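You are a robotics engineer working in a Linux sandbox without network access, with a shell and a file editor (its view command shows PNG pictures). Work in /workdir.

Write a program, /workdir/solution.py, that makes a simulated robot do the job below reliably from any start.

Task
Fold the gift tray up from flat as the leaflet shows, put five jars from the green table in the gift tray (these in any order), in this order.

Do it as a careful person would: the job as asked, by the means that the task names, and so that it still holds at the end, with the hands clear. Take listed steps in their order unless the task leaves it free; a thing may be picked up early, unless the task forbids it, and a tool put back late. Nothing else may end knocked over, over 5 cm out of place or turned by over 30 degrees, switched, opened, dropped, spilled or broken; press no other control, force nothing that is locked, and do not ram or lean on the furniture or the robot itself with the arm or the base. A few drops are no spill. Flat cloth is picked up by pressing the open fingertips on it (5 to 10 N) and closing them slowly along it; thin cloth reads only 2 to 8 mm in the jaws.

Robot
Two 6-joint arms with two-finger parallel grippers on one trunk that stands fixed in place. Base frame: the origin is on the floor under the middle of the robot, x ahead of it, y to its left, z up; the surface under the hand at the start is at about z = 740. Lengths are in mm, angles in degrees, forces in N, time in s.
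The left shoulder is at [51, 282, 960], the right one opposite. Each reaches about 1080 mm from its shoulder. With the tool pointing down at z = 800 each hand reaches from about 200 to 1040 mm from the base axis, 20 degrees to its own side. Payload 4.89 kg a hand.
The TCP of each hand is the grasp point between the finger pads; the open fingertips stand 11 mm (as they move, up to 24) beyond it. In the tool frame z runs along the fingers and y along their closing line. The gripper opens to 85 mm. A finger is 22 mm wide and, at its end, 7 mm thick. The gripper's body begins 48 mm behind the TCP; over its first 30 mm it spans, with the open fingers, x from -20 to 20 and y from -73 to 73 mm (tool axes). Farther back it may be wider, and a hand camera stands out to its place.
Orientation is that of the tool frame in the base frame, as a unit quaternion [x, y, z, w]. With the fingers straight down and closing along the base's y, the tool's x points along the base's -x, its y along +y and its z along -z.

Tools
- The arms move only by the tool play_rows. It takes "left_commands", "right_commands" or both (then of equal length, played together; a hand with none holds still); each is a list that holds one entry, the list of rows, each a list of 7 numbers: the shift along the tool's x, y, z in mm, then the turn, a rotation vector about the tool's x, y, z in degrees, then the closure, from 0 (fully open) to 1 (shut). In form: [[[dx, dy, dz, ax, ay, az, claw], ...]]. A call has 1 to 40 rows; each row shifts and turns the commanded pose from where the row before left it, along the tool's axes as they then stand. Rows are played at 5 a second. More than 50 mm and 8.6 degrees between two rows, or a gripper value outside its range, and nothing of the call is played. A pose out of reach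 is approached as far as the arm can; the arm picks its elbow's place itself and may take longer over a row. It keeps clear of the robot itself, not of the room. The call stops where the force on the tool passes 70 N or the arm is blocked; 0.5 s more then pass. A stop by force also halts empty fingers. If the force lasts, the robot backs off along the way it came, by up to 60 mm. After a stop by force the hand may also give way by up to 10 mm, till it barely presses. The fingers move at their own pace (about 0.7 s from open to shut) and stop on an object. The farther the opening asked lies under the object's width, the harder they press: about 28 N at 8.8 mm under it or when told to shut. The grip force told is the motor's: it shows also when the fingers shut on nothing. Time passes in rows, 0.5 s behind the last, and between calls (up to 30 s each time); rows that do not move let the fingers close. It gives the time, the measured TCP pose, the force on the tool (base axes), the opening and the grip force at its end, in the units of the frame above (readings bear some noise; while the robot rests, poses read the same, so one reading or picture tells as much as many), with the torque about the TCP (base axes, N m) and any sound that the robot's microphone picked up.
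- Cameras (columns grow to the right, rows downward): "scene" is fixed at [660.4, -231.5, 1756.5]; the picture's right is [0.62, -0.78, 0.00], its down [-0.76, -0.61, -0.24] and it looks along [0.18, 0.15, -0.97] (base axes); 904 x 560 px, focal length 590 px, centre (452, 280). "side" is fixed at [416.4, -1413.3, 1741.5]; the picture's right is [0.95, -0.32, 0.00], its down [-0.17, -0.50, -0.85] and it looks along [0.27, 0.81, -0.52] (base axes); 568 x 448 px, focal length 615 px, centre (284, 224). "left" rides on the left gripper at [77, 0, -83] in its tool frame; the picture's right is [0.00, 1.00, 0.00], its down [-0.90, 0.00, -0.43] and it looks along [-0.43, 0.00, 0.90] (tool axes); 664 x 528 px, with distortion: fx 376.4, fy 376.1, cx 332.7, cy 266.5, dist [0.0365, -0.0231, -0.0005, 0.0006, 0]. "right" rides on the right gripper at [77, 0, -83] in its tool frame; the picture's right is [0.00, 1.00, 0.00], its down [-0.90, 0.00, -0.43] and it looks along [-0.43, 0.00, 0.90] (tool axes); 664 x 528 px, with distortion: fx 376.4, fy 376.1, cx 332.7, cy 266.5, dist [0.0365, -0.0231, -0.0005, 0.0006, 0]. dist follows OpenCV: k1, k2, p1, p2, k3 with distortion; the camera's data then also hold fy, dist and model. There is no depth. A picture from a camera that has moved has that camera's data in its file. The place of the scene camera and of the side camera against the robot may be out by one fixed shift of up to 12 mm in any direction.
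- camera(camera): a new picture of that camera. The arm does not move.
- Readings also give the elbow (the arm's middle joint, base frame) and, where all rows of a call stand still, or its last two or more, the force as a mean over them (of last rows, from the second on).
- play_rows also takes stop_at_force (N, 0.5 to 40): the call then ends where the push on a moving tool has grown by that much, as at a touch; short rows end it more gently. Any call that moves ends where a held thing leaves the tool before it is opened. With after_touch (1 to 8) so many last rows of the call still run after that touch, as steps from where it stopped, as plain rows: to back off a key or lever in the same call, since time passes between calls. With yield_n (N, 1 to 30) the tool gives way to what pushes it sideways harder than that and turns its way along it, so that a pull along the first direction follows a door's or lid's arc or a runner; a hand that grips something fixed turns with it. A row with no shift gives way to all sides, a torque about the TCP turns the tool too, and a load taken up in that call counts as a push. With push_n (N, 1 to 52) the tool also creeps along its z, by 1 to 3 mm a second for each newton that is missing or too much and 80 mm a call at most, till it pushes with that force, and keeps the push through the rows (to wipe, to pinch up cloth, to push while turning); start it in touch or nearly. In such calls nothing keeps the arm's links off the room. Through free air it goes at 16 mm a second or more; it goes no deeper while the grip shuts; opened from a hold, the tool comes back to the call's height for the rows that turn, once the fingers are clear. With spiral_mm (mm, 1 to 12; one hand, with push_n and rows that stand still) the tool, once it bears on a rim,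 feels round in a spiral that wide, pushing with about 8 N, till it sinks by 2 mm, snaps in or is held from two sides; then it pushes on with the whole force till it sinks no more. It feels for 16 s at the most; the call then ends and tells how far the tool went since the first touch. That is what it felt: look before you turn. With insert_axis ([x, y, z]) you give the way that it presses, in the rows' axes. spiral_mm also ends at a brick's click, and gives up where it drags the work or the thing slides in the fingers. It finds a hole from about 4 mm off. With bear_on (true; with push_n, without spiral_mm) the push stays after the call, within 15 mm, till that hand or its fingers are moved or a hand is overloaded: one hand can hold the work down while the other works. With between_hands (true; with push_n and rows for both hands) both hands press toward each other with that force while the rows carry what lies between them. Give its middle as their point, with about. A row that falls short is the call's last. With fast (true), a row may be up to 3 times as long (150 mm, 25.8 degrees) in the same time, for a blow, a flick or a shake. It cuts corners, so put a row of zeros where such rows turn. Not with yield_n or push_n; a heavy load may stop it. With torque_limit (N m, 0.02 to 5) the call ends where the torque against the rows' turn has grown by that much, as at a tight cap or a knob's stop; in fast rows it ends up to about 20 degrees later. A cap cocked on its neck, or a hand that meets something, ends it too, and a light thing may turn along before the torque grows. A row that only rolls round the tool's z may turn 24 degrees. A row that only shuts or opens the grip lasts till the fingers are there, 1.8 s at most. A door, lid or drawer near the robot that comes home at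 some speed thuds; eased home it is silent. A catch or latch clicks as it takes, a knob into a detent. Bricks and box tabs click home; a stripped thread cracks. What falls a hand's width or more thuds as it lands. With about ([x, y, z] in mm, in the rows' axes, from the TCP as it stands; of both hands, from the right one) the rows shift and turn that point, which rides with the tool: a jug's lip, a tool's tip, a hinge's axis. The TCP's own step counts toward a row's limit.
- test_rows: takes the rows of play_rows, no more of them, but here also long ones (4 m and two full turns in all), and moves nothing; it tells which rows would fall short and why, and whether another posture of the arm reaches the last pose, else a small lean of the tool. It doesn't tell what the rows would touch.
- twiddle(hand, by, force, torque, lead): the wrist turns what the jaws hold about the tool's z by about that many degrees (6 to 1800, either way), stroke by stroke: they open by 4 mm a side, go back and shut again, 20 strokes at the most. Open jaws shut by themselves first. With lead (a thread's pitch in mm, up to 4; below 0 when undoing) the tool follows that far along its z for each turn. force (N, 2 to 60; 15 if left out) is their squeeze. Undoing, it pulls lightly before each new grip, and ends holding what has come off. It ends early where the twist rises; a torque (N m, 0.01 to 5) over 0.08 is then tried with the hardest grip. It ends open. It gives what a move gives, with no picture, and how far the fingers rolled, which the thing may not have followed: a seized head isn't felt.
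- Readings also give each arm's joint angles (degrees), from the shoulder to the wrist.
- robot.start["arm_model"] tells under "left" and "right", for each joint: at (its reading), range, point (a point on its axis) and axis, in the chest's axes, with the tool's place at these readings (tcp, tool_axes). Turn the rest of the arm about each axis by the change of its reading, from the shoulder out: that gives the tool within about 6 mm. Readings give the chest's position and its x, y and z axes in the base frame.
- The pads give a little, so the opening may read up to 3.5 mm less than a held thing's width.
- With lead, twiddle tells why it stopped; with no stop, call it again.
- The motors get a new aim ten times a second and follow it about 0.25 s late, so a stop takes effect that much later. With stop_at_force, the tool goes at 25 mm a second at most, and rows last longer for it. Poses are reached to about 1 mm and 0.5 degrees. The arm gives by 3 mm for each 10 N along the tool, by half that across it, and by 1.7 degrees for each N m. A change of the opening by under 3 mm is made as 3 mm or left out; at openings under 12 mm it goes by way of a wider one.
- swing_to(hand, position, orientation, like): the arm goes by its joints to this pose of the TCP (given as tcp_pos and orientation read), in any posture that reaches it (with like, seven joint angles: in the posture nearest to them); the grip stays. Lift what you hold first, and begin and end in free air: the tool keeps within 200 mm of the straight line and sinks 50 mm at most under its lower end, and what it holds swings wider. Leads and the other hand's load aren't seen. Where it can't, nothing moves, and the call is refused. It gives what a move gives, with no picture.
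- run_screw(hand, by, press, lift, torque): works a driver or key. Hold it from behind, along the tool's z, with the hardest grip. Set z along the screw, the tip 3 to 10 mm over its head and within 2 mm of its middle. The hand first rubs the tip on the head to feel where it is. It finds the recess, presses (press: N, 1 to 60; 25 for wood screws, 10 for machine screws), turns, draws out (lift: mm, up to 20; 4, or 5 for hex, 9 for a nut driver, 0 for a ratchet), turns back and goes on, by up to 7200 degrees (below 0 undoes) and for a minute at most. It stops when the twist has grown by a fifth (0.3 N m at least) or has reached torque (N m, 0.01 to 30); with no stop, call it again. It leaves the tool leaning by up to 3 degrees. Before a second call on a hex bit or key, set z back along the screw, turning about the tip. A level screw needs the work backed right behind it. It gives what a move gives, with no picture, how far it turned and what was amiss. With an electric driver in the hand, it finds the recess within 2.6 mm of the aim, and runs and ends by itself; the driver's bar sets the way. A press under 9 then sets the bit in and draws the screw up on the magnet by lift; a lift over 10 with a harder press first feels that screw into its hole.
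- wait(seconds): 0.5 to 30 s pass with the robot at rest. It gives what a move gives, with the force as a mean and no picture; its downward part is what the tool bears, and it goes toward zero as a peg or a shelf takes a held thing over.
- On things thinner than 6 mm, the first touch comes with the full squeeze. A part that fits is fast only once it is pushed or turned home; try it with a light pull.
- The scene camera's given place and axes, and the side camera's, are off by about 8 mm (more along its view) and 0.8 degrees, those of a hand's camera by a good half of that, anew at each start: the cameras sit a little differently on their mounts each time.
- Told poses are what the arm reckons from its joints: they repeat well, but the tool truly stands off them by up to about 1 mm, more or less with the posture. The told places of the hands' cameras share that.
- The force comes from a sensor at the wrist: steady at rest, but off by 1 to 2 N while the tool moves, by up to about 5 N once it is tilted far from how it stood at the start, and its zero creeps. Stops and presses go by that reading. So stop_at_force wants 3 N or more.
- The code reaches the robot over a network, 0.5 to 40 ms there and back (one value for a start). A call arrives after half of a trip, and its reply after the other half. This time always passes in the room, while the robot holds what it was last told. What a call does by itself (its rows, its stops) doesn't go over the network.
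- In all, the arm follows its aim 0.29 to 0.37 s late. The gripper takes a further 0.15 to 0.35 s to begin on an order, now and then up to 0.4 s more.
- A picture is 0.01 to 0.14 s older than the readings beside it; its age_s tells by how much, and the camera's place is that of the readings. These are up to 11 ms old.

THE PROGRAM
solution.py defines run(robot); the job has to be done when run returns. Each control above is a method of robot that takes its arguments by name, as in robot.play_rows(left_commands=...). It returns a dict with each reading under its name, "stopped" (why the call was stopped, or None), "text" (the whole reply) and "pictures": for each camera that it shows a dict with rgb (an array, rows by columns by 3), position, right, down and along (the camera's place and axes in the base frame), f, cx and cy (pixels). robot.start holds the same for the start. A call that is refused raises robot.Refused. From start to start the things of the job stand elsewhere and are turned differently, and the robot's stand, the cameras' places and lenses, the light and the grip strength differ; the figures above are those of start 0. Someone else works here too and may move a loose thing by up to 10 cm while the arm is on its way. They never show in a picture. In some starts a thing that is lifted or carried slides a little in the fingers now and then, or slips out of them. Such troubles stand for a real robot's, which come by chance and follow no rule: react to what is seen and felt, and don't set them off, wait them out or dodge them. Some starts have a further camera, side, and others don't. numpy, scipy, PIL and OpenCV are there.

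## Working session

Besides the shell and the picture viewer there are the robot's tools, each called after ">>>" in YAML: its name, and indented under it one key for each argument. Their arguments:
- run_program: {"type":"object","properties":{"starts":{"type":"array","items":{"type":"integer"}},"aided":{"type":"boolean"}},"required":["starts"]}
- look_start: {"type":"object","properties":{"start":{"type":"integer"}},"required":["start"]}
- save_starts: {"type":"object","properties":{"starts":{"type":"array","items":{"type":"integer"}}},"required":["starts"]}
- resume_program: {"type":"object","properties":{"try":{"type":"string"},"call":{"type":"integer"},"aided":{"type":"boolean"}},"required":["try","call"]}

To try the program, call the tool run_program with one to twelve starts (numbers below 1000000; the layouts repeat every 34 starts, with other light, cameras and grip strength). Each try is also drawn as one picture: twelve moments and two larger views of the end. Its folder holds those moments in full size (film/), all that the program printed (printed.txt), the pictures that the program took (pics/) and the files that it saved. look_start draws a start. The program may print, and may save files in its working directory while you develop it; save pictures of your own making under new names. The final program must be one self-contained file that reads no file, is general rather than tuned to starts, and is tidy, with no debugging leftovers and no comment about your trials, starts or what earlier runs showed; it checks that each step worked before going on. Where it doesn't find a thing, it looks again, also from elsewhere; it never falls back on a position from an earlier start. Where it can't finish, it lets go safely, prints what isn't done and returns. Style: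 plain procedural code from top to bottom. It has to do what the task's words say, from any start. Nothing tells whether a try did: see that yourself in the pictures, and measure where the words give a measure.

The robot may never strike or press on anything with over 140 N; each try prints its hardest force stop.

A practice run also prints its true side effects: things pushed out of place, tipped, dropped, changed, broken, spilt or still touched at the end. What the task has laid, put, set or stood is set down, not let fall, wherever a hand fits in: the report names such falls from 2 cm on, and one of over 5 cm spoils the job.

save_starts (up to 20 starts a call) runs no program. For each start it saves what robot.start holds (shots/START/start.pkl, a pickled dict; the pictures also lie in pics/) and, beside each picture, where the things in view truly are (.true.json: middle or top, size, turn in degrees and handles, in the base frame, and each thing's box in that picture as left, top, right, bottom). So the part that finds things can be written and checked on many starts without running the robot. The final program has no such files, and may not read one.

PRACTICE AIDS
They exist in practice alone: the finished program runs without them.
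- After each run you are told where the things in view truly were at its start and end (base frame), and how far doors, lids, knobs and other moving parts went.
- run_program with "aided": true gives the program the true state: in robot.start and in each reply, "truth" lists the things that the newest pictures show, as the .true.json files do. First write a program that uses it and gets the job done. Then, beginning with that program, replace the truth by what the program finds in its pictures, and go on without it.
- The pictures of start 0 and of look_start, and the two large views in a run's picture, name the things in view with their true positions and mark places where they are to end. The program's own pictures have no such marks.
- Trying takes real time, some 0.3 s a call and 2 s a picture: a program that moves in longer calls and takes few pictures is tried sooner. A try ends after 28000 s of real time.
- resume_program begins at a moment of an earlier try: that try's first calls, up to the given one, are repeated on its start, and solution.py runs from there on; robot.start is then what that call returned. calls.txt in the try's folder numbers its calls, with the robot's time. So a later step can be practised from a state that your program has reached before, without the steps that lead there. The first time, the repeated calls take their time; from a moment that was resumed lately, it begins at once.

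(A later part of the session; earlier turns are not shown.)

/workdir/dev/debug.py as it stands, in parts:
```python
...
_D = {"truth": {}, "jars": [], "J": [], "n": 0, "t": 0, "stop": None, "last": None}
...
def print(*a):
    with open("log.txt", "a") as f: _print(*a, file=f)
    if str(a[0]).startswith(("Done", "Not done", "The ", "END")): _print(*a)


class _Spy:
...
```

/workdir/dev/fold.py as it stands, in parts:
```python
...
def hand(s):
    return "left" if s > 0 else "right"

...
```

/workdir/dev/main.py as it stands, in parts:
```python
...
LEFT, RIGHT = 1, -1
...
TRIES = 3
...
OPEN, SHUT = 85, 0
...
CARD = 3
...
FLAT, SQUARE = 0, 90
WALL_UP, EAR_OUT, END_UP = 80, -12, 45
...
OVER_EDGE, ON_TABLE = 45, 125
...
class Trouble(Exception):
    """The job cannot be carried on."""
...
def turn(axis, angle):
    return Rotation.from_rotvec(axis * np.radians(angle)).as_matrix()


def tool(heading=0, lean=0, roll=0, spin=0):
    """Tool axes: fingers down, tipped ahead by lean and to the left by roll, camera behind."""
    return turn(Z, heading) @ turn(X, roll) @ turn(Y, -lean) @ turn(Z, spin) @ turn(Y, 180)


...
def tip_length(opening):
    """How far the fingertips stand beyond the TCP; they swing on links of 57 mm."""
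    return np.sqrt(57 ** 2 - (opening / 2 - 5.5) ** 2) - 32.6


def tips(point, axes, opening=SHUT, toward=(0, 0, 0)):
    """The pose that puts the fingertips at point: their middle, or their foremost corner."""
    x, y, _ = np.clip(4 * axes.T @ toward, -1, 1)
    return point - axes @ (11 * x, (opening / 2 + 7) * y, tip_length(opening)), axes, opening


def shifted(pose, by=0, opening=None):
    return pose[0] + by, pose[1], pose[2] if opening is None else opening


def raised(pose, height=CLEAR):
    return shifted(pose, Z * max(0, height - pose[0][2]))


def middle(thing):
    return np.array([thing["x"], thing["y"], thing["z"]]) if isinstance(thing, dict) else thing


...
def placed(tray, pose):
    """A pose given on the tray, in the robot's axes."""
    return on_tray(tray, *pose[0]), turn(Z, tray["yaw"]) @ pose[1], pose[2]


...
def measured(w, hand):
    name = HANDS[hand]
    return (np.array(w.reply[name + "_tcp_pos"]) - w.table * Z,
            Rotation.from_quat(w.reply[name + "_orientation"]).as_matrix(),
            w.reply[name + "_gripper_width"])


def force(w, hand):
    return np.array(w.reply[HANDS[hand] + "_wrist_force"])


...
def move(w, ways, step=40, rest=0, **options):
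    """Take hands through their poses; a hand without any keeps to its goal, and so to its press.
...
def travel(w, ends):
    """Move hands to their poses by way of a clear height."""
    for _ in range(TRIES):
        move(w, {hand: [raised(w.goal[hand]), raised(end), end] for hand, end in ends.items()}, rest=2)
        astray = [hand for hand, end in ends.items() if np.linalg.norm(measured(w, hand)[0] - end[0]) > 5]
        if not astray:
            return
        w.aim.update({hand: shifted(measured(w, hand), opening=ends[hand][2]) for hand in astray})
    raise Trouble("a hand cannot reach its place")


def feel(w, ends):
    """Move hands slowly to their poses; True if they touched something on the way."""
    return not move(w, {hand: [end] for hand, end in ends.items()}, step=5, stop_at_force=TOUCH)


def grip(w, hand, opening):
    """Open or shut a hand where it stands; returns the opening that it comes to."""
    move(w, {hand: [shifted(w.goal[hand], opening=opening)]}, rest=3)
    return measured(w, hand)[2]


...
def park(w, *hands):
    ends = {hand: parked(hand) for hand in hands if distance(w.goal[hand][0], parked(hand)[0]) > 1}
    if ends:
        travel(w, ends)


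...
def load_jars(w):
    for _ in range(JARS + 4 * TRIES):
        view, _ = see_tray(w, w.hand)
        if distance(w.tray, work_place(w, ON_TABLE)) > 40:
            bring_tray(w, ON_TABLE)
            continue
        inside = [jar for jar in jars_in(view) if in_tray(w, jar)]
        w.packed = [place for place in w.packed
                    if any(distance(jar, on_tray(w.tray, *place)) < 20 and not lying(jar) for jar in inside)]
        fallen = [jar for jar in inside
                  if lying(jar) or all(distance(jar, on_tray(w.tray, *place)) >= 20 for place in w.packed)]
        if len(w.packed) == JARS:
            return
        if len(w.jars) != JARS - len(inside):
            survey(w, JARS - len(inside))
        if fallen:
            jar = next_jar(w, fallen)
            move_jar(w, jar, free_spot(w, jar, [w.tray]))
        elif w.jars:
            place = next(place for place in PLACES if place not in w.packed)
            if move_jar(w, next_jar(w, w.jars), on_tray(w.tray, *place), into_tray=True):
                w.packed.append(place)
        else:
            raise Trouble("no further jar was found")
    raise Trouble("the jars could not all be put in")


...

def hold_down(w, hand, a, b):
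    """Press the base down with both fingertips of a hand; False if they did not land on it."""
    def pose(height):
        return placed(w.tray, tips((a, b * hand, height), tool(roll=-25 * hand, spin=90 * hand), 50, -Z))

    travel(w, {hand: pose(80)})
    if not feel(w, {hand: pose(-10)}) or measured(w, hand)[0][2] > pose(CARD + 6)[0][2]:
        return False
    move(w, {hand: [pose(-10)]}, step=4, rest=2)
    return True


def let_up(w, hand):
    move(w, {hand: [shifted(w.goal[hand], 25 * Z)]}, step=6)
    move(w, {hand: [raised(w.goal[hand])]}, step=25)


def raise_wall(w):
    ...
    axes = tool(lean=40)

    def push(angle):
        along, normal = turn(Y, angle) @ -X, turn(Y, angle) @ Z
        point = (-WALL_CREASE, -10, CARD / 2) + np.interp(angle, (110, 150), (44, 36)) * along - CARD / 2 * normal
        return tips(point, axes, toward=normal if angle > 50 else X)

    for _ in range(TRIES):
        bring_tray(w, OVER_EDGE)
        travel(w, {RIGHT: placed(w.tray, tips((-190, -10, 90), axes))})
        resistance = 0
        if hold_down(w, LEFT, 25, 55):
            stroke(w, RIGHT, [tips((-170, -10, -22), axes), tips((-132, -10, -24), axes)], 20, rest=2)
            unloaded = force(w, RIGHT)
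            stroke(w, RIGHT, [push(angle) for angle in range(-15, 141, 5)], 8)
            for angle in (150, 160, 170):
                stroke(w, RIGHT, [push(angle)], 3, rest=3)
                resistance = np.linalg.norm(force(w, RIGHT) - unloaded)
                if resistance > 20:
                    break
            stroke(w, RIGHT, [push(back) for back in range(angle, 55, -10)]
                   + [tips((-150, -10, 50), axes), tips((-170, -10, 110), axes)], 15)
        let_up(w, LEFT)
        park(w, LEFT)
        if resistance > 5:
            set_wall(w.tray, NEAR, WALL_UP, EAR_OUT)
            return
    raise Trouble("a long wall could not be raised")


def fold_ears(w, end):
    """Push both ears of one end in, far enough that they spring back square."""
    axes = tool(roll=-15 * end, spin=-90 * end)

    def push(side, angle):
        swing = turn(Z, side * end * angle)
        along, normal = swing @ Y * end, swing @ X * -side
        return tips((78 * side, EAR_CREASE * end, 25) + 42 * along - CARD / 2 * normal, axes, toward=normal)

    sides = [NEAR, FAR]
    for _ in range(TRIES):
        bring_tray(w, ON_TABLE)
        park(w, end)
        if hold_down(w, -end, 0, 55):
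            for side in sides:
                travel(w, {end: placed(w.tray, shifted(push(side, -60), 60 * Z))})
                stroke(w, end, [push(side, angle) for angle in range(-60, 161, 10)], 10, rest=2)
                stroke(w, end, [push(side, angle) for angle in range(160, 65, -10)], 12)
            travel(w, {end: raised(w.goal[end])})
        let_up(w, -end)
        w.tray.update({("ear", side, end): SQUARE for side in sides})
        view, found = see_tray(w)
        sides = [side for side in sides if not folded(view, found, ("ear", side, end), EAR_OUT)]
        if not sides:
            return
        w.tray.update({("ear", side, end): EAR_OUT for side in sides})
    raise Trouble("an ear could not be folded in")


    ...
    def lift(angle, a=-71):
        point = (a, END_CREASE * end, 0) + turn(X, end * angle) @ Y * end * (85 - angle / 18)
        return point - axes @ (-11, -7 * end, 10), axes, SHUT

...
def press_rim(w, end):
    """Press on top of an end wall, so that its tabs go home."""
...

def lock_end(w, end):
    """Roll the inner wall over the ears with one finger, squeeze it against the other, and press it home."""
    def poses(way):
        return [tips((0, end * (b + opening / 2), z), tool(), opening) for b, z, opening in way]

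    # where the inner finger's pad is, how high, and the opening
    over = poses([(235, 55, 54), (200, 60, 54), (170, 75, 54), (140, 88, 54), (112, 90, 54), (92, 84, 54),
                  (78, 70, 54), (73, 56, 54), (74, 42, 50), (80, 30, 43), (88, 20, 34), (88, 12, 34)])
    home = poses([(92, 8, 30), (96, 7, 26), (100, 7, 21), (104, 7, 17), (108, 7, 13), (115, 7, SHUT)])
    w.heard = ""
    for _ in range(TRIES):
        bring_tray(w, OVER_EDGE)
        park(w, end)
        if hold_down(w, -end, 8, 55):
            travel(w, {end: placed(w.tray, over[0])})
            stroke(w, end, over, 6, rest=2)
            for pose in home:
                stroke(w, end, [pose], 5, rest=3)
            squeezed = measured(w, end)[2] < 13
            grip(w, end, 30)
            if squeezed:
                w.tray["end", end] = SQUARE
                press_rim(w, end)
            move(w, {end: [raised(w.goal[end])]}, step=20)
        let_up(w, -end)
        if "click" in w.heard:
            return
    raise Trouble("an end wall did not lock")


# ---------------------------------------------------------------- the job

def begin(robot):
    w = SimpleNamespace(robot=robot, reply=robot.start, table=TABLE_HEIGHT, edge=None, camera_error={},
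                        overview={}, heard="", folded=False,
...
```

>>> resume_program:
  try: "023_start7"
  call: 216
  aided: true

```text
start 7: the program ran to its end; ended at 564 s after 9 calls; force stops 0; side effects: gift tray is still touched; gift tray right side is still touched; gift tray right inner is still touched; picture: runs/026_start7/film.png
truly, at the start (base frame, mm): gift tray middle [826.0, 88.0, 741.0], turned -96.0 degrees; jar middle [1056.0, -302.0, 769.0], turned -96.0 degrees; gift tray inside top [830.0, 88.0, 743.0], turned -96.0 degrees; jar middle [825.0, -226.0, 769.0], turned -86.0 degrees; jar middle [855.0, 341.0, 769.0], turned -111.0 degrees; jar middle [982.0, 458.0, 769.0], turned -97.0 degrees; jar middle [997.0, 251.0, 769.0], turned -121.0 degrees; gift tray left front ear middle [739.0, 247.0, 741.0], turned to 0.0 degrees (shut 90.0, open 0.0); gift tray right front ear middle [710.0, -50.0, 741.0], turned to 0.0 degrees (shut 90.0, open 0.0); gift tray left inner wall middle [846.0, 292.0, 741.0], turned to 0.0 degrees (shut 90.0, open 0.0); gift tray left wall top middle [843.0, 263.0, 741.0], turned to 0.0 degrees (shut 90.0, open 0.0); gift tray left outer wall middle [840.0, 233.0, 741.0], turned to 0.0 degrees (shut 90.0, open 0.0); gift tray right inner wall middle [806.0, -115.0, 741.0], turned to 0.0 degrees (shut 90.0, open 0.0); gift tray front wall middle [723.0, 99.0, 741.0], turned to 0.0 degrees (shut 90.0, open 0.0); gift tray right wall top middle [809.0, -86.0, 741.0], turned to 0.0 degrees (shut 90.0, open 0.0); gift tray right outer wall middle [812.0, -56.0, 741.0], turned to 0.0 degrees (shut 90.0, open 0.0)
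truly, at the end (base frame, mm): gift tray middle [659.0, 1.0, 741.0], turned 90.0 degrees; jar middle [823.0, -298.0, 769.0], turned -86.0 degrees; gift tray inside top [655.0, 1.0, 743.0], turned 90.0 degrees; jar middle [846.0, 400.0, 769.0], turned -111.0 degrees; jar middle [997.0, 251.0, 769.0], turned -121.0 degrees; jar middle [982.0, 458.0, 769.0], turned -97.0 degrees; jar middle [1056.0, -302.0, 769.0], turned -96.0 degrees; gift tray right inner wall middle [660.0, 104.0, 769.0], turned to 62.7 degrees (shut 90.0, open 0.0); gift tray right wall top middle [660.0, 117.0, 794.0], turned to 97.2 degrees (shut 90.0, open 0.0); gift tray right outer wall middle [660.0, 120.0, 768.0], turned to 88.8 degrees (shut 90.0, open 0.0); gift tray right front ear middle [704.0, 116.0, 769.0], turned to 89.5 degrees (shut 90.0, open 0.0); gift tray right back ear middle [616.0, 117.0, 769.0], turned to 89.5 degrees (shut 90.0, open 0.0); gift tray left front ear middle [703.0, -119.0, 769.0], turned to 82.5 degrees (shut 90.0, open 0.0); gift tray left back ear middle [614.0, -118.0, 769.0], turned to 82.7 degrees (shut 90.0, open 0.0); gift tray left outer wall middle [658.0, -137.0, 759.0], turned to 40.5 degrees (shut 90.0, open 0.0); gift tray front wall middle [738.0, 1.0, 768.0], turned to 86.2 degrees (shut 90.0, open 0.0)
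truly, parts that move: gift tray left front ear turns from 90 (shut) to 0 (open) degrees: 0 at the start, 0 to 82.6 on the way, 82.5 at the end; gift tray right front ear turns from 90 (shut) to 0 (open) degrees: 0 at the start, 0 to 90 on the way, 89.5 at the end; gift tray left inner wall turns from 90 (shut) to 0 (open) degrees: 0 at the start, 0 to 1.4 on the way, 1.4 at the end; gift tray left wall top turns from 90 (shut) to 0 (open) degrees: 0 at the start, 0 to 1.4 on the way, 1.4 at the end; gift tray left outer wall turns from 90 (shut) to 0 (open) degrees: 0 at the start, 0 to 42.9 on the way, 40.5 at the end; gift tray right inner wall turns from 90 (shut) to 0 (open) degrees: 0 at the start, 0 to 62.7 on the way, 62.7 at the end; gift tray front wall turns from 90 (shut) to 0 (open) degrees: 0 at the start, 0 to 86.3 on the way, 86.2 at the end; gift tray right wall top turns from 90 (shut) to 0 (open) degrees: 0 at the start, 0 to 99.1 on the way, 97.2 at the end
```

```bash
cd /workdir && cut -c1-260 runs/026_start7/log.txt; ls runs/026_start7/pics | tail -8
```

```text
0 555.3 tip [  0.5 104.1  17.6] w 40.0 F [-1.2 -1.3 12. ] hold [-2.4  0.5 28.8] [659.0, 1.0, 741.0] fw=86.2 lbe=82.7 lfe=82.5 low=40.5 rbe=90.2 rfe=89.9 riw=57.9 row=90.4 rwt=99.1 
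1 556.7 tip [  0.6 104.3  17.1] w 40.0 F [-4.  -5.9 18.5] hold [-2.5  0.9 28.1] [659.0, 1.0, 741.0] fw=86.2 lbe=82.7 lfe=82.5 low=40.5 rbe=89.7 rfe=89.7 riw=59.1 row=89.9 rwt=98.7 
2 558.1 tip [  0.6 104.6  17.1] w 39.7 F [-3.7 -8.  21.2] hold [-2.3  1.  28.3] [659.0, 1.0, 741.0] fw=86.2 lbe=82.7 lfe=82.5 low=40.5 rbe=89.6 rfe=89.6 riw=60.4 row=89.3 rwt=98.4 
3 559.5 tip [  0.6 105.   17. ] w 38.8 F [ -2.5 -11.9  19.5] hold [-2.3  1.1 28.1] [659.0, 1.0, 741.0] fw=86.2 lbe=82.7 lfe=82.5 low=40.5 rbe=89.5 rfe=89.5 riw=61.3 row=88.8 rwt=98.1 
4 560.9 tip [  0.8 105.2  17.2] w 38.8 F [ -3.2 -18.1  17.7] hold [-2.2  1.8 28.3] [659.0, 1.0, 741.0] fw=86.2 lbe=82.7 lfe=82.5 low=40.5 rbe=89.5 rfe=89.5 riw=61.8 row=88.8 rwt=97.8 
5 562.9 tip [  0.6 106.2  18.7] w 36.9 F [ -3.1 -20.9  22.4] hold [-2.1  2.3 28.1] [659.0, 1.0, 741.0] fw=86.2 lbe=82.7 lfe=82.5 low=40.5 rbe=89.5 rfe=89.5 riw=62.3 row=88.8 rwt=97.5 
6 564.3 tip [  0.6 106.3  18.7] w 36.9 F [ -2.8 -20.4  22.5] hold [-1.9  2.3 28.3] [659.0, 1.0, 741.0] fw=86.2 lbe=82.7 lfe=82.5 low=40.5 rbe=89.5 rfe=89.5 riw=62.6 row=88.8 rwt=97.2 
268_left.json
268_left.png
269_right.json
269_right.png
270_scene.json
270_scene.png
```

```bash
cd /workdir && python3 -c "
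from PIL import Image
a=Image.open('runs/026_start7/pics/268_left.png');b=Image.open('runs/026_start7/pics/269_right.png')
m=Image.new('RGB',(1328,528));m.paste(a,(0,0));m.paste(b,(664,0));m.save('v/a.png')"; ls runs/026_start7/film
```

```text
00_527s.png
01_527s.png
02_555s.png
03_555s.png
04_555s.png
05_555s.png
06_564s.png
07_564s.png
08_564s.png
09_564s.png
10_564s.png
11_564s.png
```

View /workdir/v/a.png

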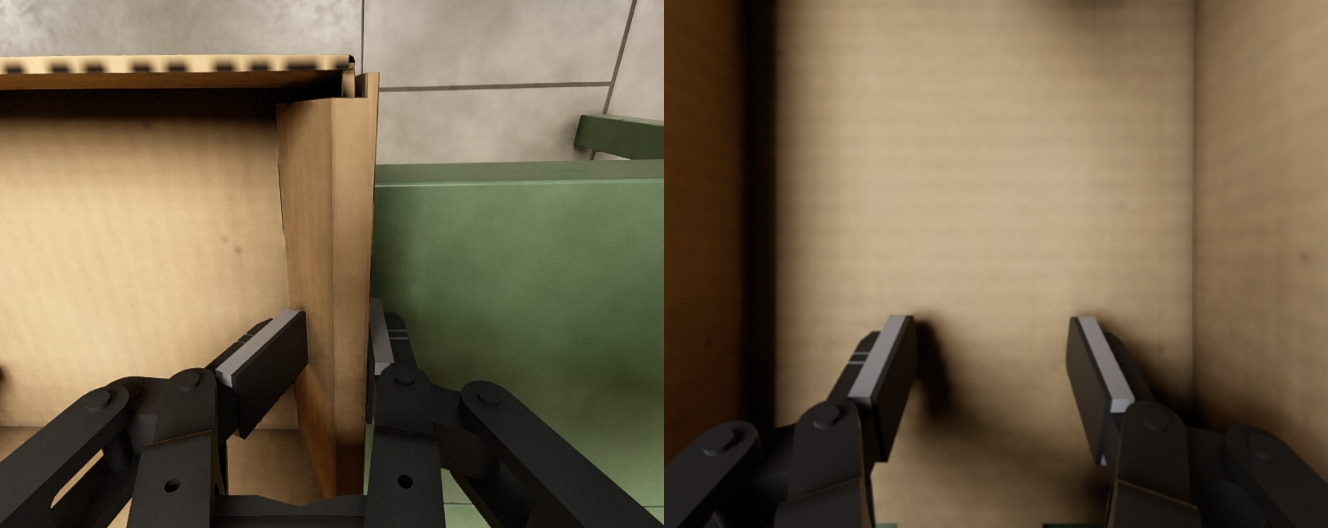

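```bash
cd /workdir
python3 - <<'EOF'
s = open('dev/main.py').read()
a = s.index('def hold_down(w, hand, a, b):'); b = s.index('def let_up(w, hand):')
s = s[:a] + '''def hold_down(w, hand, depth, a):
    """Bring the tray so far behind the table's edge, and press its base down with both fingertips of a hand."""
    def pose(height):
        return placed(w.tray, tips((a, 55 * hand, height), tool(roll=-25 * hand, spin=90 * hand), 50, -Z))

    for _ in range(TRIES):
        bring_tray(w, depth)
        park(w, -hand)
        travel(w, {hand: pose(80)})
        if feel(w, {hand: pose(-10)}) and measured(w, hand)[0][2] < pose(CARD + 6)[0][2]:
            move(w, {hand: [pose(-10)]}, step=4, rest=2)
            return
        let_up(w, hand)
    raise Trouble("the tray could not be held down")


''' + s[b:]

a = s.index('    for _ in range(TRIES):\n        bring_tray(w, OVER_EDGE)\n        travel(w, {RIGHT: placed(w.tray, tips((-190'); b = s.index('        let_up(w, LEFT)\n        park(w, LEFT)')
s = s[:a] + '''    for _ in range(TRIES):
        hold_down(w, LEFT, OVER_EDGE, 25)
        travel(w, {RIGHT: placed(w.tray, tips((-190, -10, 90), axes))})
        stroke(w, RIGHT, [tips((-170, -10, -22), axes), tips((-132, -10, -24), axes)], 20, rest=2)
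        unloaded = force(w, RIGHT)
        stroke(w, RIGHT, [push(angle) for angle in range(-15, 141, 5)], 8)
        for angle in (150, 160, 170):
            stroke(w, RIGHT, [push(angle)], 3, rest=3)
            resistance = np.linalg.norm(force(w, RIGHT) - unloaded)
            if resistance > 20:
                break
        stroke(w, RIGHT, [push(back) for back in range(angle, 55, -10)]
               + [tips((-150, -10, 50), axes), tips((-170, -10, 110), axes)], 15)
''' + s[b:]

a = s.index('        bring_tray(w, ON_TABLE)\n        park(w, end)\n        if hold_down(w, -end, 0, 55):'); b = s.index('        let_up(w, -end)\n        w.tray.update({("ear", side, end): SQUARE')
s = s[:a] + '''        hold_down(w, -end, ON_TABLE, 0)
        for side in sides:
            travel(w, {end: placed(w.tray, shifted(push(side, -60), 60 * Z))})
            stroke(w, end, [push(side, angle) for angle in range(-60, 161, 10)], 10, rest=2)
            stroke(w, end, [push(side, angle) for angle in range(160, 65, -10)], 12)
        travel(w, {end: raised(w.goal[end])})
''' + s[b:]

a = s.index('        bring_tray(w, OVER_EDGE)\n        park(w, end)\n        if hold_down(w, -end, 8, 55):\n            travel(w, {end: placed(w.tray, shifted(lift'); b = s.index('        let_up(w, -end)\n        w.tray["end", end] = END_UP')
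s = s[:a] + '''        hold_down(w, -end, OVER_EDGE, 8)
        travel(w, {end: placed(w.tray, shifted(lift(-6, -110), 60 * Z))})
        stroke(w, end, [lift(-6, -110)], 20)
        stroke(w, end, [lift(angle) for angle in range(-6, 91, 4)], 8, rest=2)
        stroke(w, end, [lift(angle) for angle in range(90, 25, -10)] + [lift(30, -115)], 12)
        travel(w, {end: raised(w.goal[end])})
''' + s[b:]

a = s.index('def lock_end(w, end):'); b = s.index('# ---------------------------------------------------------------- the job')
s = s[:a] + '''def lock_end(w, end):
    """Roll the inner wall over the ears with one finger, squeeze it against the other, and press it home.

    A fingertip curls when it has to slide under load, so it keeps close to the wall's free edge.
    """
    def pose(b, z, opening, roll=0):
        axes = tool(roll=-roll * end)
        return tips((0, b * end, z) + axes @ Y * end * opening / 2, axes, opening)

    # the place of the inner fingertip, the opening and the tool's roll
    over = ((235, 60, 60, 30), (200, 62, 60, 30), (170, 76, 62, 35), (140, 88, 65, 40), (112, 92, 72, 45),
            (92, 88, 72, 45), (76, 78, 62, 38), (70, 58, 55, 20))
    home = ((69, 42, 53, 5), (73, 29, 49), (79, 19, 43), (84, 11, 38), (88, 7, 34), (92, 7, 30), (96, 7, 26),
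            (100, 7, 21), (104, 7, 17), (108, 7, 13), (115, 7, SHUT))
    hold_down(w, -end, OVER_EDGE, 8)
    w.heard = ""
    for _ in range(TRIES):
        travel(w, {end: placed(w.tray, pose(*over[0]))})
        stroke(w, end, [pose(*point) for point in over], 6, rest=2)
        for point in home:
            stroke(w, end, [pose(*point)], 5, rest=3)
        squeezed = measured(w, end)[2] < 13
        grip(w, end, 30 if squeezed else OPEN)
        if squeezed:
            press_rim(w, end)
        move(w, {end: [raised(w.goal[end])]}, step=20)
        if "click" in w.heard:
            w.tray["end", end] = SQUARE
            let_up(w, -end)
            return
    raise Trouble("an end wall did not lock")


''' + s[b:]
open('dev/main.py','w').write(s)
EOF
cat > dev/e8.py <<'EOF'


def _fine(h):
    only = "r" if h == LEFT else "l"
    return " ".join(f"{''.join(q[0] for q in n.split()[2:])}={x['now']:.0f}" for n, x in sorted(_D["truth"].items()) if "now" in x and abs(x["now"]) > 1 and n.split()[2][0] in "bf" + only)


_stroke = stroke


def _state(w, h):
    p = measured(w, h)
    tip = (p[0] + p[1] @ (Z * tip_length(p[2]) - h * Y * p[2] / 2) - middle(w.tray)) @ turn(Z, w.tray["yaw"])
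    print(_D["n"], "in", tip[1:], "w", p[2], "F", force(w, h)[1:], "hold", force(w, -h)[1:], _D["truth"].get("gift tray", {}).get("centre")[1], _fine(h))


def stroke(w, hand, poses, step, rest=0):
    if FINE:
        for p in poses:
            _stroke(w, hand, [shifted(p, np.array([0, OFF[hand][0] * hand, OFF[hand][1]]))], step, rest); _state(w, hand)
    else:
        _stroke(w, hand, [shifted(p, np.array([0, OFF[hand][0] * hand, OFF[hand][1]])) for p in poses], step, rest); _state(w, hand)


def run(robot):
    w = begin(_Spy(robot))
    w.table = 740.9
    w.edge = {"x": 612, "y": 0, "z": 0, "yaw": -0.4}
    w.tray.update(x=659, y=1, yaw=-0.2)
    global bring_tray
    bring_tray = lambda w, d: None
    for end in ENDS:
        try:
            lock_end(w, end)
        except Trouble as t:
            print("Not done", t)
            let_up(w, -end)


ENDS = (LEFT, RIGHT)
FINE = True
OFF = {LEFT: (0, 0), RIGHT: (-3, 0)}
EOF
./mk e8
```

```text
(no output)
```

>>> resume_program:
  try: "023_start7"
  call: 209
  aided: true

```text
start 7: the program ran to its end; ended at 665 s after 70 calls; force stops 0; side effects: none; picture: runs/027_start7/film.png
truly, at the start (base frame, mm): gift tray middle [826.0, 88.0, 741.0], turned -96.0 degrees; jar middle [1056.0, -302.0, 769.0], turned -96.0 degrees; gift tray inside top [830.0, 88.0, 743.0], turned -96.0 degrees; jar middle [825.0, -226.0, 769.0], turned -86.0 degrees; jar middle [855.0, 341.0, 769.0], turned -111.0 degrees; jar middle [982.0, 458.0, 769.0], turned -97.0 degrees; jar middle [997.0, 251.0, 769.0], turned -121.0 degrees; gift tray left front ear middle [739.0, 247.0, 741.0], turned to 0.0 degrees (shut 90.0, open 0.0); gift tray right front ear middle [710.0, -50.0, 741.0], turned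 to 0.0 degrees (shut 90.0, open 0.0); gift tray left inner wall middle [846.0, 292.0, 741.0], turned to 0.0 degrees (shut 90.0, open 0.0); gift tray left wall top middle [843.0, 263.0, 741.0], turned to 0.0 degrees (shut 90.0, open 0.0); gift tray left outer wall middle [840.0, 233.0, 741.0], turned to 0.0 degrees (shut 90.0, open 0.0); gift tray right inner wall middle [806.0, -115.0, 741.0], turned to 0.0 degrees (shut 90.0, open 0.0); gift tray front wall middle [723.0, 99.0, 741.0], turned to 0.0 degrees (shut 90.0, open 0.0); gift tray right wall top middle [809.0, -86.0, 741.0], turned to 0.0 degrees (shut 90.0, open 0.0); gift tray right outer wall middle [812.0, -56.0, 741.0], turned to 0.0 degrees (shut 90.0, open 0.0)
truly, at the end (base frame, mm): gift tray middle [660.0, 1.0, 741.0], turned 90.0 degrees; jar middle [823.0, -298.0, 769.0], turned -86.0 degrees; gift tray inside top [656.0, 1.0, 743.0], turned 90.0 degrees; jar middle [846.0, 400.0, 769.0], turned -111.0 degrees; jar middle [997.0, 251.0, 769.0], turned -121.0 degrees; jar middle [982.0, 458.0, 769.0], turned -97.0 degrees; jar middle [1056.0, -302.0, 769.0], turned -96.0 degrees; gift tray left wall top middle [660.0, -114.0, 795.0], turned to 88.3 degrees (shut 90.0, open 0.0); gift tray right wall top middle [661.0, 116.0, 795.0], turned to 89.7 degrees (shut 90.0, open 0.0); gift tray left inner wall middle [660.0, -110.0, 769.0], turned to 90.9 degrees (shut 90.0, open 0.0); gift tray left outer wall middle [660.0, -117.0, 768.0], turned to 89.5 degrees (shut 90.0, open 0.0); gift tray left back ear middle [617.0, -114.0, 767.0], turned to 89.6 degrees (shut 90.0, open 0.0); gift tray left front ear middle [702.0, -114.0, 767.0], turned to 89.6 degrees (shut 90.0, open 0.0); gift tray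 right inner wall middle [661.0, 112.0, 768.0], turned to 89.6 degrees (shut 90.0, open 0.0); gift tray right outer wall middle [661.0, 120.0, 768.0], turned to 89.5 degrees (shut 90.0, open 0.0); gift tray right front ear middle [703.0, 116.0, 767.0], turned to 89.6 degrees (shut 90.0, open 0.0)
truly, parts that move: gift tray left front ear turns from 90 (shut) to 0 (open) degrees: 0 at the start, 0 to 90 on the way, 89.6 at the end; gift tray right front ear turns from 90 (shut) to 0 (open) degrees: 0 at the start, 0 to 109.8 on the way, 89.6 at the end; gift tray left inner wall turns from 90 (shut) to 0 (open) degrees: 0 at the start, 0 to 108.5 on the way, 90.9 at the end; gift tray left wall top turns from 90 (shut) to 0 (open) degrees: 0 at the start, 0 to 99.5 on the way, 88.3 at the end; gift tray left outer wall turns from 90 (shut) to 0 (open) degrees: 0 at the start, 0 to 90.5 on the way, 89.5 at the end; gift tray right inner wall turns from 90 (shut) to 0 (open) degrees: 0 at the start, 0 to 108.8 on the way, 89.6 at the end; gift tray front wall turns from 90 (shut) to 0 (open) degrees: 0 at the start, 0 to 89.3 on the way, 89.3 at the end; gift tray right wall top turns from 90 (shut) to 0 (open) degrees: 0 at the start, 0 to 99.3 on the way, 89.7 at the end
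```

```bash
cd /workdir && cut -c1-200 runs/027_start7/log.txt
```

```text
6 in [234.3  61.1] w 60.5 F [-1.5  0. ] hold [ 2.5 26. ] 1.0 bw=80 fw=76 rbe=82 rfe=81 riw=1 rwt=1
7 in [198.8  62.9] w 60.5 F [-0.2  0. ] hold [ 2.3 25.9] 1.0 bw=80 fw=76 rbe=82 rfe=81 riw=1 row=46 rwt=1
8 in [169.3  77.2] w 63.2 F [-0.1 -0.5] hold [ 2.4 26.1] 1.0 bw=80 fw=76 rbe=83 rfe=81 riw=1 row=63 rwt=2
9 in [139.1  89.5] w 66.0 F [ 0.2 -0.5] hold [ 2.3 25.9] 1.0 bw=80 fw=76 rbe=87 rfe=87 riw=2 row=80 rwt=3
10 in [112.1  92.8] w 71.9 F [ 1.8 -0.6] hold [ 2.2 25.9] 1.0 bw=80 fw=76 rbe=92 rfe=91 riw=6 row=91 rwt=8
11 in [92.2 90.8] w 72.8 F [2.4 1.2] hold [ 1.9 26.1] 1.0 bw=80 fw=76 rbe=115 rfe=106 riw=13 row=94 rwt=16
12 in [75.7 81.1] w 63.5 F [2.  1.6] hold [ 2.2 25.8] 1.0 bw=80 fw=76 rbe=118 rfe=107 riw=14 row=94 rwt=37
13 in [68.4 62. ] w 57.4 F [0.7 4.5] hold [ 2.4 26.2] 1.0 bw=80 fw=79 rbe=111 rfe=110 riw=14 row=94 rwt=64
14 in [65.  48.9] w 56.7 F [-3.8  8.2] hold [ 2.7 25.5] 1.0 bw=80 fw=84 rbe=110 rfe=110 riw=23 row=92 rwt=71
15 in [72.6 32.3] w 48.4 F [-0.3  2.9] hold [ 2.6 25.8] 1.0 bw=80 fw=87 rbe=90 rfe=90 riw=23 row=90 rwt=98
16 in [78.1 21.5] w 42.8 F [-1.4  2.8] hold [ 2.  25.5] 1.0 bw=80 fw=87 rbe=90 rfe=90 riw=35 row=90 rwt=99
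17 in [82.  13.7] w 38.8 F [-1.3  3. ] hold [ 2.  25.8] 1.0 bw=80 fw=87 rbe=90 rfe=90 riw=44 row=90 rwt=99
18 in [87.2  9.3] w 34.4 F [-2.5  2.6] hold [ 1.9 25.8] 1.0 bw=80 fw=87 rbe=90 rfe=90 riw=52 row=90 rwt=99
19 in [90.6  7.5] w 30.7 F [-4.  -0.4] hold [ 1.8 25.7] 1.0 bw=80 fw=87 rbe=90 rfe=90 riw=57 row=90 rwt=99
20 in [94.   7.6] w 26.4 F [-5.5  0.3] hold [ 2.1 25.7] 1.0 bw=80 fw=87 rbe=90 rfe=90 riw=62 row=89 rwt=98
21 in [95.   7.7] w 25.1 F [-8.7  0. ] hold [ 2.2 26.3] 1.0 bw=80 fw=87 rbe=90 rfe=90 riw=67 row=89 rwt=94
22 in [100.8   8.1] w 19.2 F [-7.7  0. ] hold [ 2.2 26. ] 1.0 bw=80 fw=87 rbe=90 rfe=90 riw=88 row=89 rwt=80
23 in [103.5   8.4] w 16.4 F [-8.   0.4] hold [ 2.5 25.8] 1.0 bw=80 fw=86 rbe=90 rfe=90 riw=97 row=89 rwt=74
24 in [110.3   8.7] w 9.3 F [-0.7  2.7] hold [ 1.8 25.8] 1.0 bw=80 fw=86 rbe=90 rfe=90 riw=109 row=90 rwt=71
   heard 28 click, click
[0-34 594s] lock_end bw=87 fw=87 lbe=83 lfe=83 liw=1 low=39 lwt=1 rbe=90 rfe=90 riw=90 row=89 rwt=90
40 in [-232.    60.8] w 60.1 F [-0.5  0.3] hold [ 3.7 24.7] 1.0 bw=87 fw=87 lbe=83 lfe=83 liw=1 low=39 lwt=1
41 in [-196.7   64.5] w 62.3 F [-2.8  3.5] hold [ 3.1 24.7] 1.0 bw=87 fw=87 lbe=83 lfe=83 liw=2 low=39 lwt=2
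42 in [-165.8   80.6] w 66.3 F [-3.   3.2] hold [ 3.6 24.9] 1.0 bw=87 fw=87 lbe=83 lfe=83 liw=2 low=50 lwt=2
43 in [-136.4   93.3] w 70.7 F [-3.   3.8] hold [ 3.2 24.7] 1.0 bw=87 fw=87 lbe=83 lfe=83 liw=3 low=61 lwt=4
44 in [-109.1   92.8] w 71.9 F [-2.   0.5] hold [ 3.3 25.3] 1.0 bw=87 fw=87 lbe=89 lfe=89 liw=9 low=86 lwt=18
45 in [-89.1  89.5] w 72.5 F [-2.4  1.5] hold [ 3.3 24.8] 1.0 bw=87 fw=87 lbe=90 lfe=90 liw=14 low=90 lwt=28
46 in [-73.2  80.5] w 63.2 F [-2.9  1.8] hold [ 3.3 24.9] 1.0 bw=87 fw=87 lbe=90 lfe=90 liw=18 low=90 lwt=43
47 in [-67.3  60.4] w 56.1 F [-2.7  2.3] hold [ 3.4 24.7] 1.0 bw=87 fw=87 lbe=90 lfe=90 liw=18 low=90 lwt=68
48 in [-66.4  44.1] w 53.6 F [-2.9  4.6] hold [ 2.6 24.7] 1.0 bw=87 fw=87 lbe=90 lfe=90 liw=16 low=90 lwt=87
49 in [-70.4  32.1] w 49.6 F [-3.7  6.3] hold [ 3.  24.7] 1.0 bw=87 fw=87 lbe=90 lfe=90 liw=18 low=90 lwt=99
51 in [-77.1  21.8] w 42.8 F [-2.9  6.6] hold [ 0.1 28.1] 1.0 bw=87 fw=87 lbe=90 lfe=90 liw=33 low=90 lwt=100
53 in [-81.2  13.1] w 38.8 F [-2.7  4.8] hold [ 0.7 28.7] 1.0 bw=87 fw=87 lbe=90 lfe=90 liw=44 low=90 lwt=99
54 in [-85.1   7.7] w 34.7 F [-0.5  3.7] hold [ 0.2 28.3] 1.0 bw=87 fw=87 lbe=90 lfe=90 liw=50 low=90 lwt=99
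55 in [-89.1   6.6] w 30.7 F [-0.2  1.5] hold [ 0.5 28.7] 1.0 bw=87 fw=87 lbe=90 lfe=90 liw=56 low=90 lwt=99
56 in [-92.5   6.8] w 27.6 F [2.2 0.5] hold [ 0.7 28.5] 1.0 bw=87 fw=87 lbe=90 lfe=90 liw=60 low=90 lwt=98
57 in [-95.3   6.9] w 24.8 F [1.3 1.2] hold [ 0.5 28.6] 1.0 bw=87 fw=87 lbe=90 lfe=90 liw=69 low=89 lwt=92
58 in [-98.2   7.2] w 22.0 F [2.5 0.7] hold [ 0.2 28.4] 1.0 bw=87 fw=87 lbe=90 lfe=90 liw=80 low=89 lwt=85
59 in [-102.6    7.7] w 17.7 F [-0.1  1.8] hold [ 0.5 28.5] 1.0 bw=87 fw=87 lbe=90 lfe=90 liw=94 low=89 lwt=76
60 in [-110.6    7.5] w 9.3 F [-6.4  5.2] hold [ 0.4 28.1] 1.0 bw=87 fw=87 lbe=90 lfe=90 liw=108 low=90 lwt=72
   heard 63 click, click
[34-70 665s] lock_end bw=89 fw=89 lbe=90 lfe=90 liw=91 low=90 lwt=88 rbe=90 rfe=90 riw=90 row=90 rwt=90
```

```bash
cd /workdir && python3 - <<'EOF'
s = open('dev/main.py').read()
s = s.replace('''    over = ((235, 60, 60, 30), (200, 62, 60, 30), (170, 76, 62, 35), (140, 88, 65, 40), (112, 92, 72, 45),
            (92, 88, 72, 45), (76, 78, 62, 38), (70, 58, 55, 20))''', '''    over = ((235, 55, 54), (200, 60, 54), (170, 75, 54), (140, 88, 60, 15), (112, 92, 72, 40), (92, 88, 72, 45),
            (76, 78, 62, 38), (70, 58, 55, 20))''')
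open('dev/main.py','w').write(s)
s = open('dev/e8.py').read()
s = s[:s.index('ENDS = (LEFT')] + '''ENDS = (LEFT, RIGHT)
FINE = False
OFF = {LEFT: (4, 2), RIGHT: (-6, 2)}
'''
open('dev/e8.py','w').write(s)
EOF
./mk e8
```

```text
(no output)
```

>>> resume_program:
  try: "023_start7"
  call: 209
  aided: true

```text
start 7: the program ran to its end; ended at 684 s after 71 calls; force stops 0; side effects: none; picture: runs/028_start7/film.png
truly, at the start (base frame, mm): gift tray middle [826.0, 88.0, 741.0], turned -96.0 degrees; jar middle [1056.0, -302.0, 769.0], turned -96.0 degrees; gift tray inside top [830.0, 88.0, 743.0], turned -96.0 degrees; jar middle [825.0, -226.0, 769.0], turned -86.0 degrees; jar middle [855.0, 341.0, 769.0], turned -111.0 degrees; jar middle [982.0, 458.0, 769.0], turned -97.0 degrees; jar middle [997.0, 251.0, 769.0], turned -121.0 degrees; gift tray left front ear middle [739.0, 247.0, 741.0], turned to 0.0 degrees (shut 90.0, open 0.0); gift tray right front ear middle [710.0, -50.0, 741.0], turned to 0.0 degrees (shut 90.0, open 0.0); gift tray left inner wall middle [846.0, 292.0, 741.0], turned to 0.0 degrees (shut 90.0, open 0.0); gift tray left wall top middle [843.0, 263.0, 741.0], turned to 0.0 degrees (shut 90.0, open 0.0); gift tray left outer wall middle [840.0, 233.0, 741.0], turned to 0.0 degrees (shut 90.0, open 0.0); gift tray right inner wall middle [806.0, -115.0, 741.0], turned to 0.0 degrees (shut 90.0, open 0.0); gift tray front wall middle [723.0, 99.0, 741.0], turned to 0.0 degrees (shut 90.0, open 0.0); gift tray right wall top middle [809.0, -86.0, 741.0], turned to 0.0 degrees (shut 90.0, open 0.0); gift tray right outer wall middle [812.0, -56.0, 741.0], turned to 0.0 degrees (shut 90.0, open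 0.0)
truly, at the end (base frame, mm): gift tray middle [660.0, 6.0, 741.0], turned 90.0 degrees; jar middle [823.0, -298.0, 769.0], turned -86.0 degrees; gift tray inside top [656.0, 6.0, 743.0], turned 90.0 degrees; jar middle [846.0, 400.0, 769.0], turned -111.0 degrees; jar middle [997.0, 251.0, 769.0], turned -121.0 degrees; jar middle [982.0, 458.0, 769.0], turned -97.0 degrees; jar middle [1056.0, -302.0, 769.0], turned -96.0 degrees; gift tray left wall top middle [660.0, -110.0, 795.0], turned to 81.6 degrees (shut 90.0, open 0.0); gift tray right wall top middle [661.0, 121.0, 795.0], turned to 88.0 degrees (shut 90.0, open 0.0); gift tray left inner wall middle [660.0, -106.0, 769.0], turned to 97.6 degrees (shut 90.0, open 0.0); gift tray left outer wall middle [660.0, -113.0, 768.0], turned to 89.5 degrees (shut 90.0, open 0.0); gift tray left back ear middle [617.0, -109.0, 767.0], turned to 89.6 degrees (shut 90.0, open 0.0); gift tray left front ear middle [702.0, -110.0, 767.0], turned to 89.6 degrees (shut 90.0, open 0.0); gift tray right inner wall middle [661.0, 117.0, 769.0], turned to 91.2 degrees (shut 90.0, open 0.0); gift tray right outer wall middle [661.0, 124.0, 768.0], turned to 89.5 degrees (shut 90.0, open 0.0); gift tray right front ear middle [703.0, 120.0, 767.0], turned to 89.6 degrees (shut 90.0, open 0.0)
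truly, parts that move: gift tray left front ear turns from 90 (shut) to 0 (open) degrees: 0 at the start, 0 to 90 on the way, 89.6 at the end; gift tray right front ear turns from 90 (shut) to 0 (open) degrees: 0 at the start, 0 to 110.7 on the way, 89.6 at the end; gift tray left inner wall turns from 90 (shut) to 0 (open) degrees: 0 at the start, 0 to 109.5 on the way, 97.6 at the end; gift tray left wall top turns from 90 (shut) to 0 (open) degrees: 0 at the start, 0 to 99.5 on the way, 81.6 at the end; gift tray left outer wall turns from 90 (shut) to 0 (open) degrees: 0 at the start, 0 to 90.5 on the way, 89.5 at the end; gift tray right inner wall turns from 90 (shut) to 0 (open) degrees: 0 at the start, 0 to 109.1 on the way, 91.2 at the end; gift tray front wall turns from 90 (shut) to 0 (open) degrees: 0 at the start, 0 to 89.3 on the way, 89.3 at the end; gift tray right wall top turns from 90 (shut) to 0 (open) degrees: 0 at the start, 0 to 99 on the way, 88 at the end
```

```bash
cd /workdir && cut -c1-200 runs/028_start7/log.txt
```

```text
6 in [73.1 63.7] w 56.4 F [0.8 3.3] hold [ 2.1 25.9] 1.0 bw=80 fw=78 rbe=113 rfe=110 riw=14 row=94 rwt=62
7 in [68.7 51.2] w 56.4 F [-3.7 10.6] hold [ 2.4 25.5] 1.0 bw=80 fw=83 rbe=112 rfe=111 riw=29 row=92 rwt=65
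8 in [76.4 32.5] w 48.7 F [-0.6  3.2] hold [ 2.4 25.8] 1.0 bw=80 fw=85 rbe=90 rfe=90 riw=29 row=90 rwt=93
9 in [81.9 23.3] w 43.1 F [-1.4  3.7] hold [ 2.4 25.9] 1.0 bw=80 fw=86 rbe=90 rfe=90 riw=37 row=90 rwt=99
10 in [86.8 14.5] w 38.8 F [-2.   2.9] hold [ 2.3 26. ] 1.0 bw=80 fw=86 rbe=90 rfe=90 riw=49 row=90 rwt=99
11 in [90.9 10.2] w 34.1 F [-2.3  2.3] hold [ 2.1 26. ] 1.0 bw=80 fw=86 rbe=90 rfe=90 riw=56 row=90 rwt=99
12 in [93.7  9.7] w 30.7 F [-4.4  0. ] hold [ 2.3 25.9] 1.0 bw=80 fw=86 rbe=90 rfe=90 riw=60 row=90 rwt=98
13 in [95.1  9.9] w 27.6 F [-11.7  -0.1] hold [ 2.8 26.1] 1.0 bw=80 fw=86 rbe=90 rfe=90 riw=63 row=89 rwt=97
14 in [97.5 10.2] w 23.9 F [-15.7   1.1] hold [ 4.2 25.2] 2.0 bw=80 fw=86 rbe=90 rfe=90 riw=67 row=89 rwt=94
15 in [101.1  10.4] w 20.5 F [-13.1   2. ] hold [ 4.3 24.1] 3.0 bw=80 fw=86 rbe=90 rfe=90 riw=83 row=89 rwt=83
16 in [106.5  10.5] w 15.2 F [-12.8   1.6] hold [ 4.5 24.3] 3.0 bw=80 fw=86 rbe=90 rfe=90 riw=99 row=89 rwt=73
17 in [112.1  10.9] w 9.3 F [-7.   4.1] hold [ 4.3 24.1] 3.0 bw=80 fw=86 rbe=90 rfe=90 riw=109 row=90 rwt=71
   heard 21 click, click
[0-27 587s] lock_end bw=87 fw=87 lbe=83 lfe=83 liw=1 low=39 lwt=1 rbe=90 rfe=90 riw=91 row=89 rwt=88
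33 in [-65.1  61.9] w 57.7 F [-6.9  3.2] hold [ 1.2 24.1] 2.0 bw=87 fw=87 lbe=90 lfe=90 liw=12 low=90 lwt=70
34 in [-64.8  46.3] w 54.9 F [-6.5  5.9] hold [ 1.9 24. ] 2.0 bw=87 fw=87 lbe=90 lfe=90 liw=11 low=90 lwt=89
35 in [-68.1  34.9] w 51.5 F [-5.5  8.5] hold [ 1.6 23.9] 2.0 bw=87 fw=87 lbe=90 lfe=90 liw=15 low=90 lwt=100
36 in [-81.1  22.8] w 37.5 F [-14.2   9.6] hold [ 2.  23.7] 2.0 bw=87 fw=87 lbe=90 lfe=90 liw=36 low=90 lwt=99
37 in [-79.1  16.5] w 39.7 F [-5.6  8.1] hold [ 2.1 24. ] 2.0 bw=87 fw=87 lbe=90 lfe=90 liw=40 low=90 lwt=99
38 in [-82.8  12.5] w 36.0 F [-6.   9.3] hold [ 2.1 23.8] 2.0 bw=87 fw=87 lbe=90 lfe=90 liw=47 low=90 lwt=99
39 in [-86.2  11.9] w 32.5 F [-5.5  7.4] hold [ 1.7 24.2] 2.0 bw=87 fw=87 lbe=90 lfe=90 liw=51 low=90 lwt=99
40 in [-91.   11.1] w 27.6 F [-5.8  6.1] hold [ 2. 24.] 2.0 bw=87 fw=87 lbe=90 lfe=90 liw=56 low=90 lwt=99
41 in [-93.8  11.3] w 25.1 F [-6.7  5.6] hold [ 2.  24.1] 2.0 bw=87 fw=87 lbe=90 lfe=90 liw=61 low=89 lwt=98
42 in [-95.5  11.4] w 23.6 F [-4.8  4.5] hold [ 2.3 24.2] 2.0 bw=87 fw=87 lbe=90 lfe=90 liw=69 low=89 lwt=92
43 in [-97.2  11.7] w 21.7 F [-2.8  5.5] hold [ 1.8 24.3] 2.0 bw=87 fw=87 lbe=90 lfe=90 liw=76 low=89 lwt=88
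44 in [-99.3  11.6] w 19.5 F [-3.   6.9] hold [ 2. 24.] 2.0 bw=87 fw=87 lbe=90 lfe=90 liw=85 low=89 lwt=82
48 in [-65.   59.7] w 56.1 F [-3.6  0.6] hold [ 2.1 24.5] 2.0 bw=88 fw=88 lbe=90 lfe=90 liw=104 low=90 lwt=70
49 in [-64.5  44.1] w 53.9 F [-4.  2.] hold [ 2.1 24.4] 2.0 bw=88 fw=88 lbe=90 lfe=90 liw=61 low=90 lwt=58
50 in [-68.9  32.6] w 49.6 F [-2.5  4.1] hold [ 1.7 24.2] 2.0 bw=88 fw=88 lbe=90 lfe=90 liw=61 low=90 lwt=59
51 in [-75.6  22.7] w 42.8 F [-5.1  6. ] hold [ 2. 24.] 2.0 bw=88 fw=88 lbe=90 lfe=90 liw=68 low=90 lwt=66
53 in [-78.6  13.4] w 37.5 F [0.  1.5] hold [ 0.9 29.1] 5.0 bw=88 fw=88 lbe=90 lfe=90 liw=75 low=89 lwt=72
54 in [-81.9   8.9] w 34.4 F [-1.2  1.9] hold [ 0.5 29.4] 5.0 bw=88 fw=88 lbe=90 lfe=90 liw=79 low=89 lwt=72
55 in [-85.9   8.9] w 30.4 F [-0.5  1.8] hold [ 0.7 29.3] 5.0 bw=88 fw=88 lbe=90 lfe=90 liw=85 low=89 lwt=71
56 in [-90.1   8.1] w 26.4 F [-0.5  1.6] hold [ 0.7 29.4] 5.0 bw=88 fw=88 lbe=90 lfe=90 liw=93 low=88 lwt=68
58 in [-94.5   7.8] w 21.1 F [-1.4 -1.2] hold [ 1.6 29.2] 6.0 bw=88 fw=88 lbe=90 lfe=90 liw=91 low=89 lwt=75
59 in [-96.7   8.7] w 18.9 F [-1.3  0.8] hold [ 1.5 29.3] 6.0 bw=88 fw=88 lbe=90 lfe=90 liw=91 low=89 lwt=78
60 in [-99.7   8.8] w 16.1 F [2.3 0.8] hold [ 1.4 29.2] 6.0 bw=88 fw=88 lbe=90 lfe=90 liw=99 low=89 lwt=73
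61 in [-105.8    9.1] w 9.3 F [-2.8  2.8] hold [ 1.4 29.2] 6.0 bw=88 fw=88 lbe=90 lfe=90 liw=110 low=90 lwt=71
   heard 65 click, click
[27-71 684s] lock_end bw=89 fw=89 lbe=90 lfe=90 liw=98 low=90 lwt=82 rbe=90 rfe=90 riw=91 row=90 rwt=88
```

```bash
cd /workdir && python3 - <<'EOF'
s = open('dev/e8.py').read()
s = s.replace('''def stroke(w, hand, poses, step, rest=0):
    if FINE:''', '''_C = {LEFT: 0, RIGHT: 0}


def stroke(w, hand, poses, step, rest=0):
    _C[hand] += 1
    if CUT[hand] < _C[hand] <= 12:
        return
    if FINE and _C[hand] > 12:''')
s = s[:s.index('ENDS = (LEFT')] + '''ENDS = (LEFT, RIGHT)
FINE = True
CUT = {LEFT: 5, RIGHT: 2}
OFF = {LEFT: (0, 0), RIGHT: (0, 0)}
'''
open('dev/e8.py','w').write(s)
EOF
./mk e8
```

```text
(no output)
```

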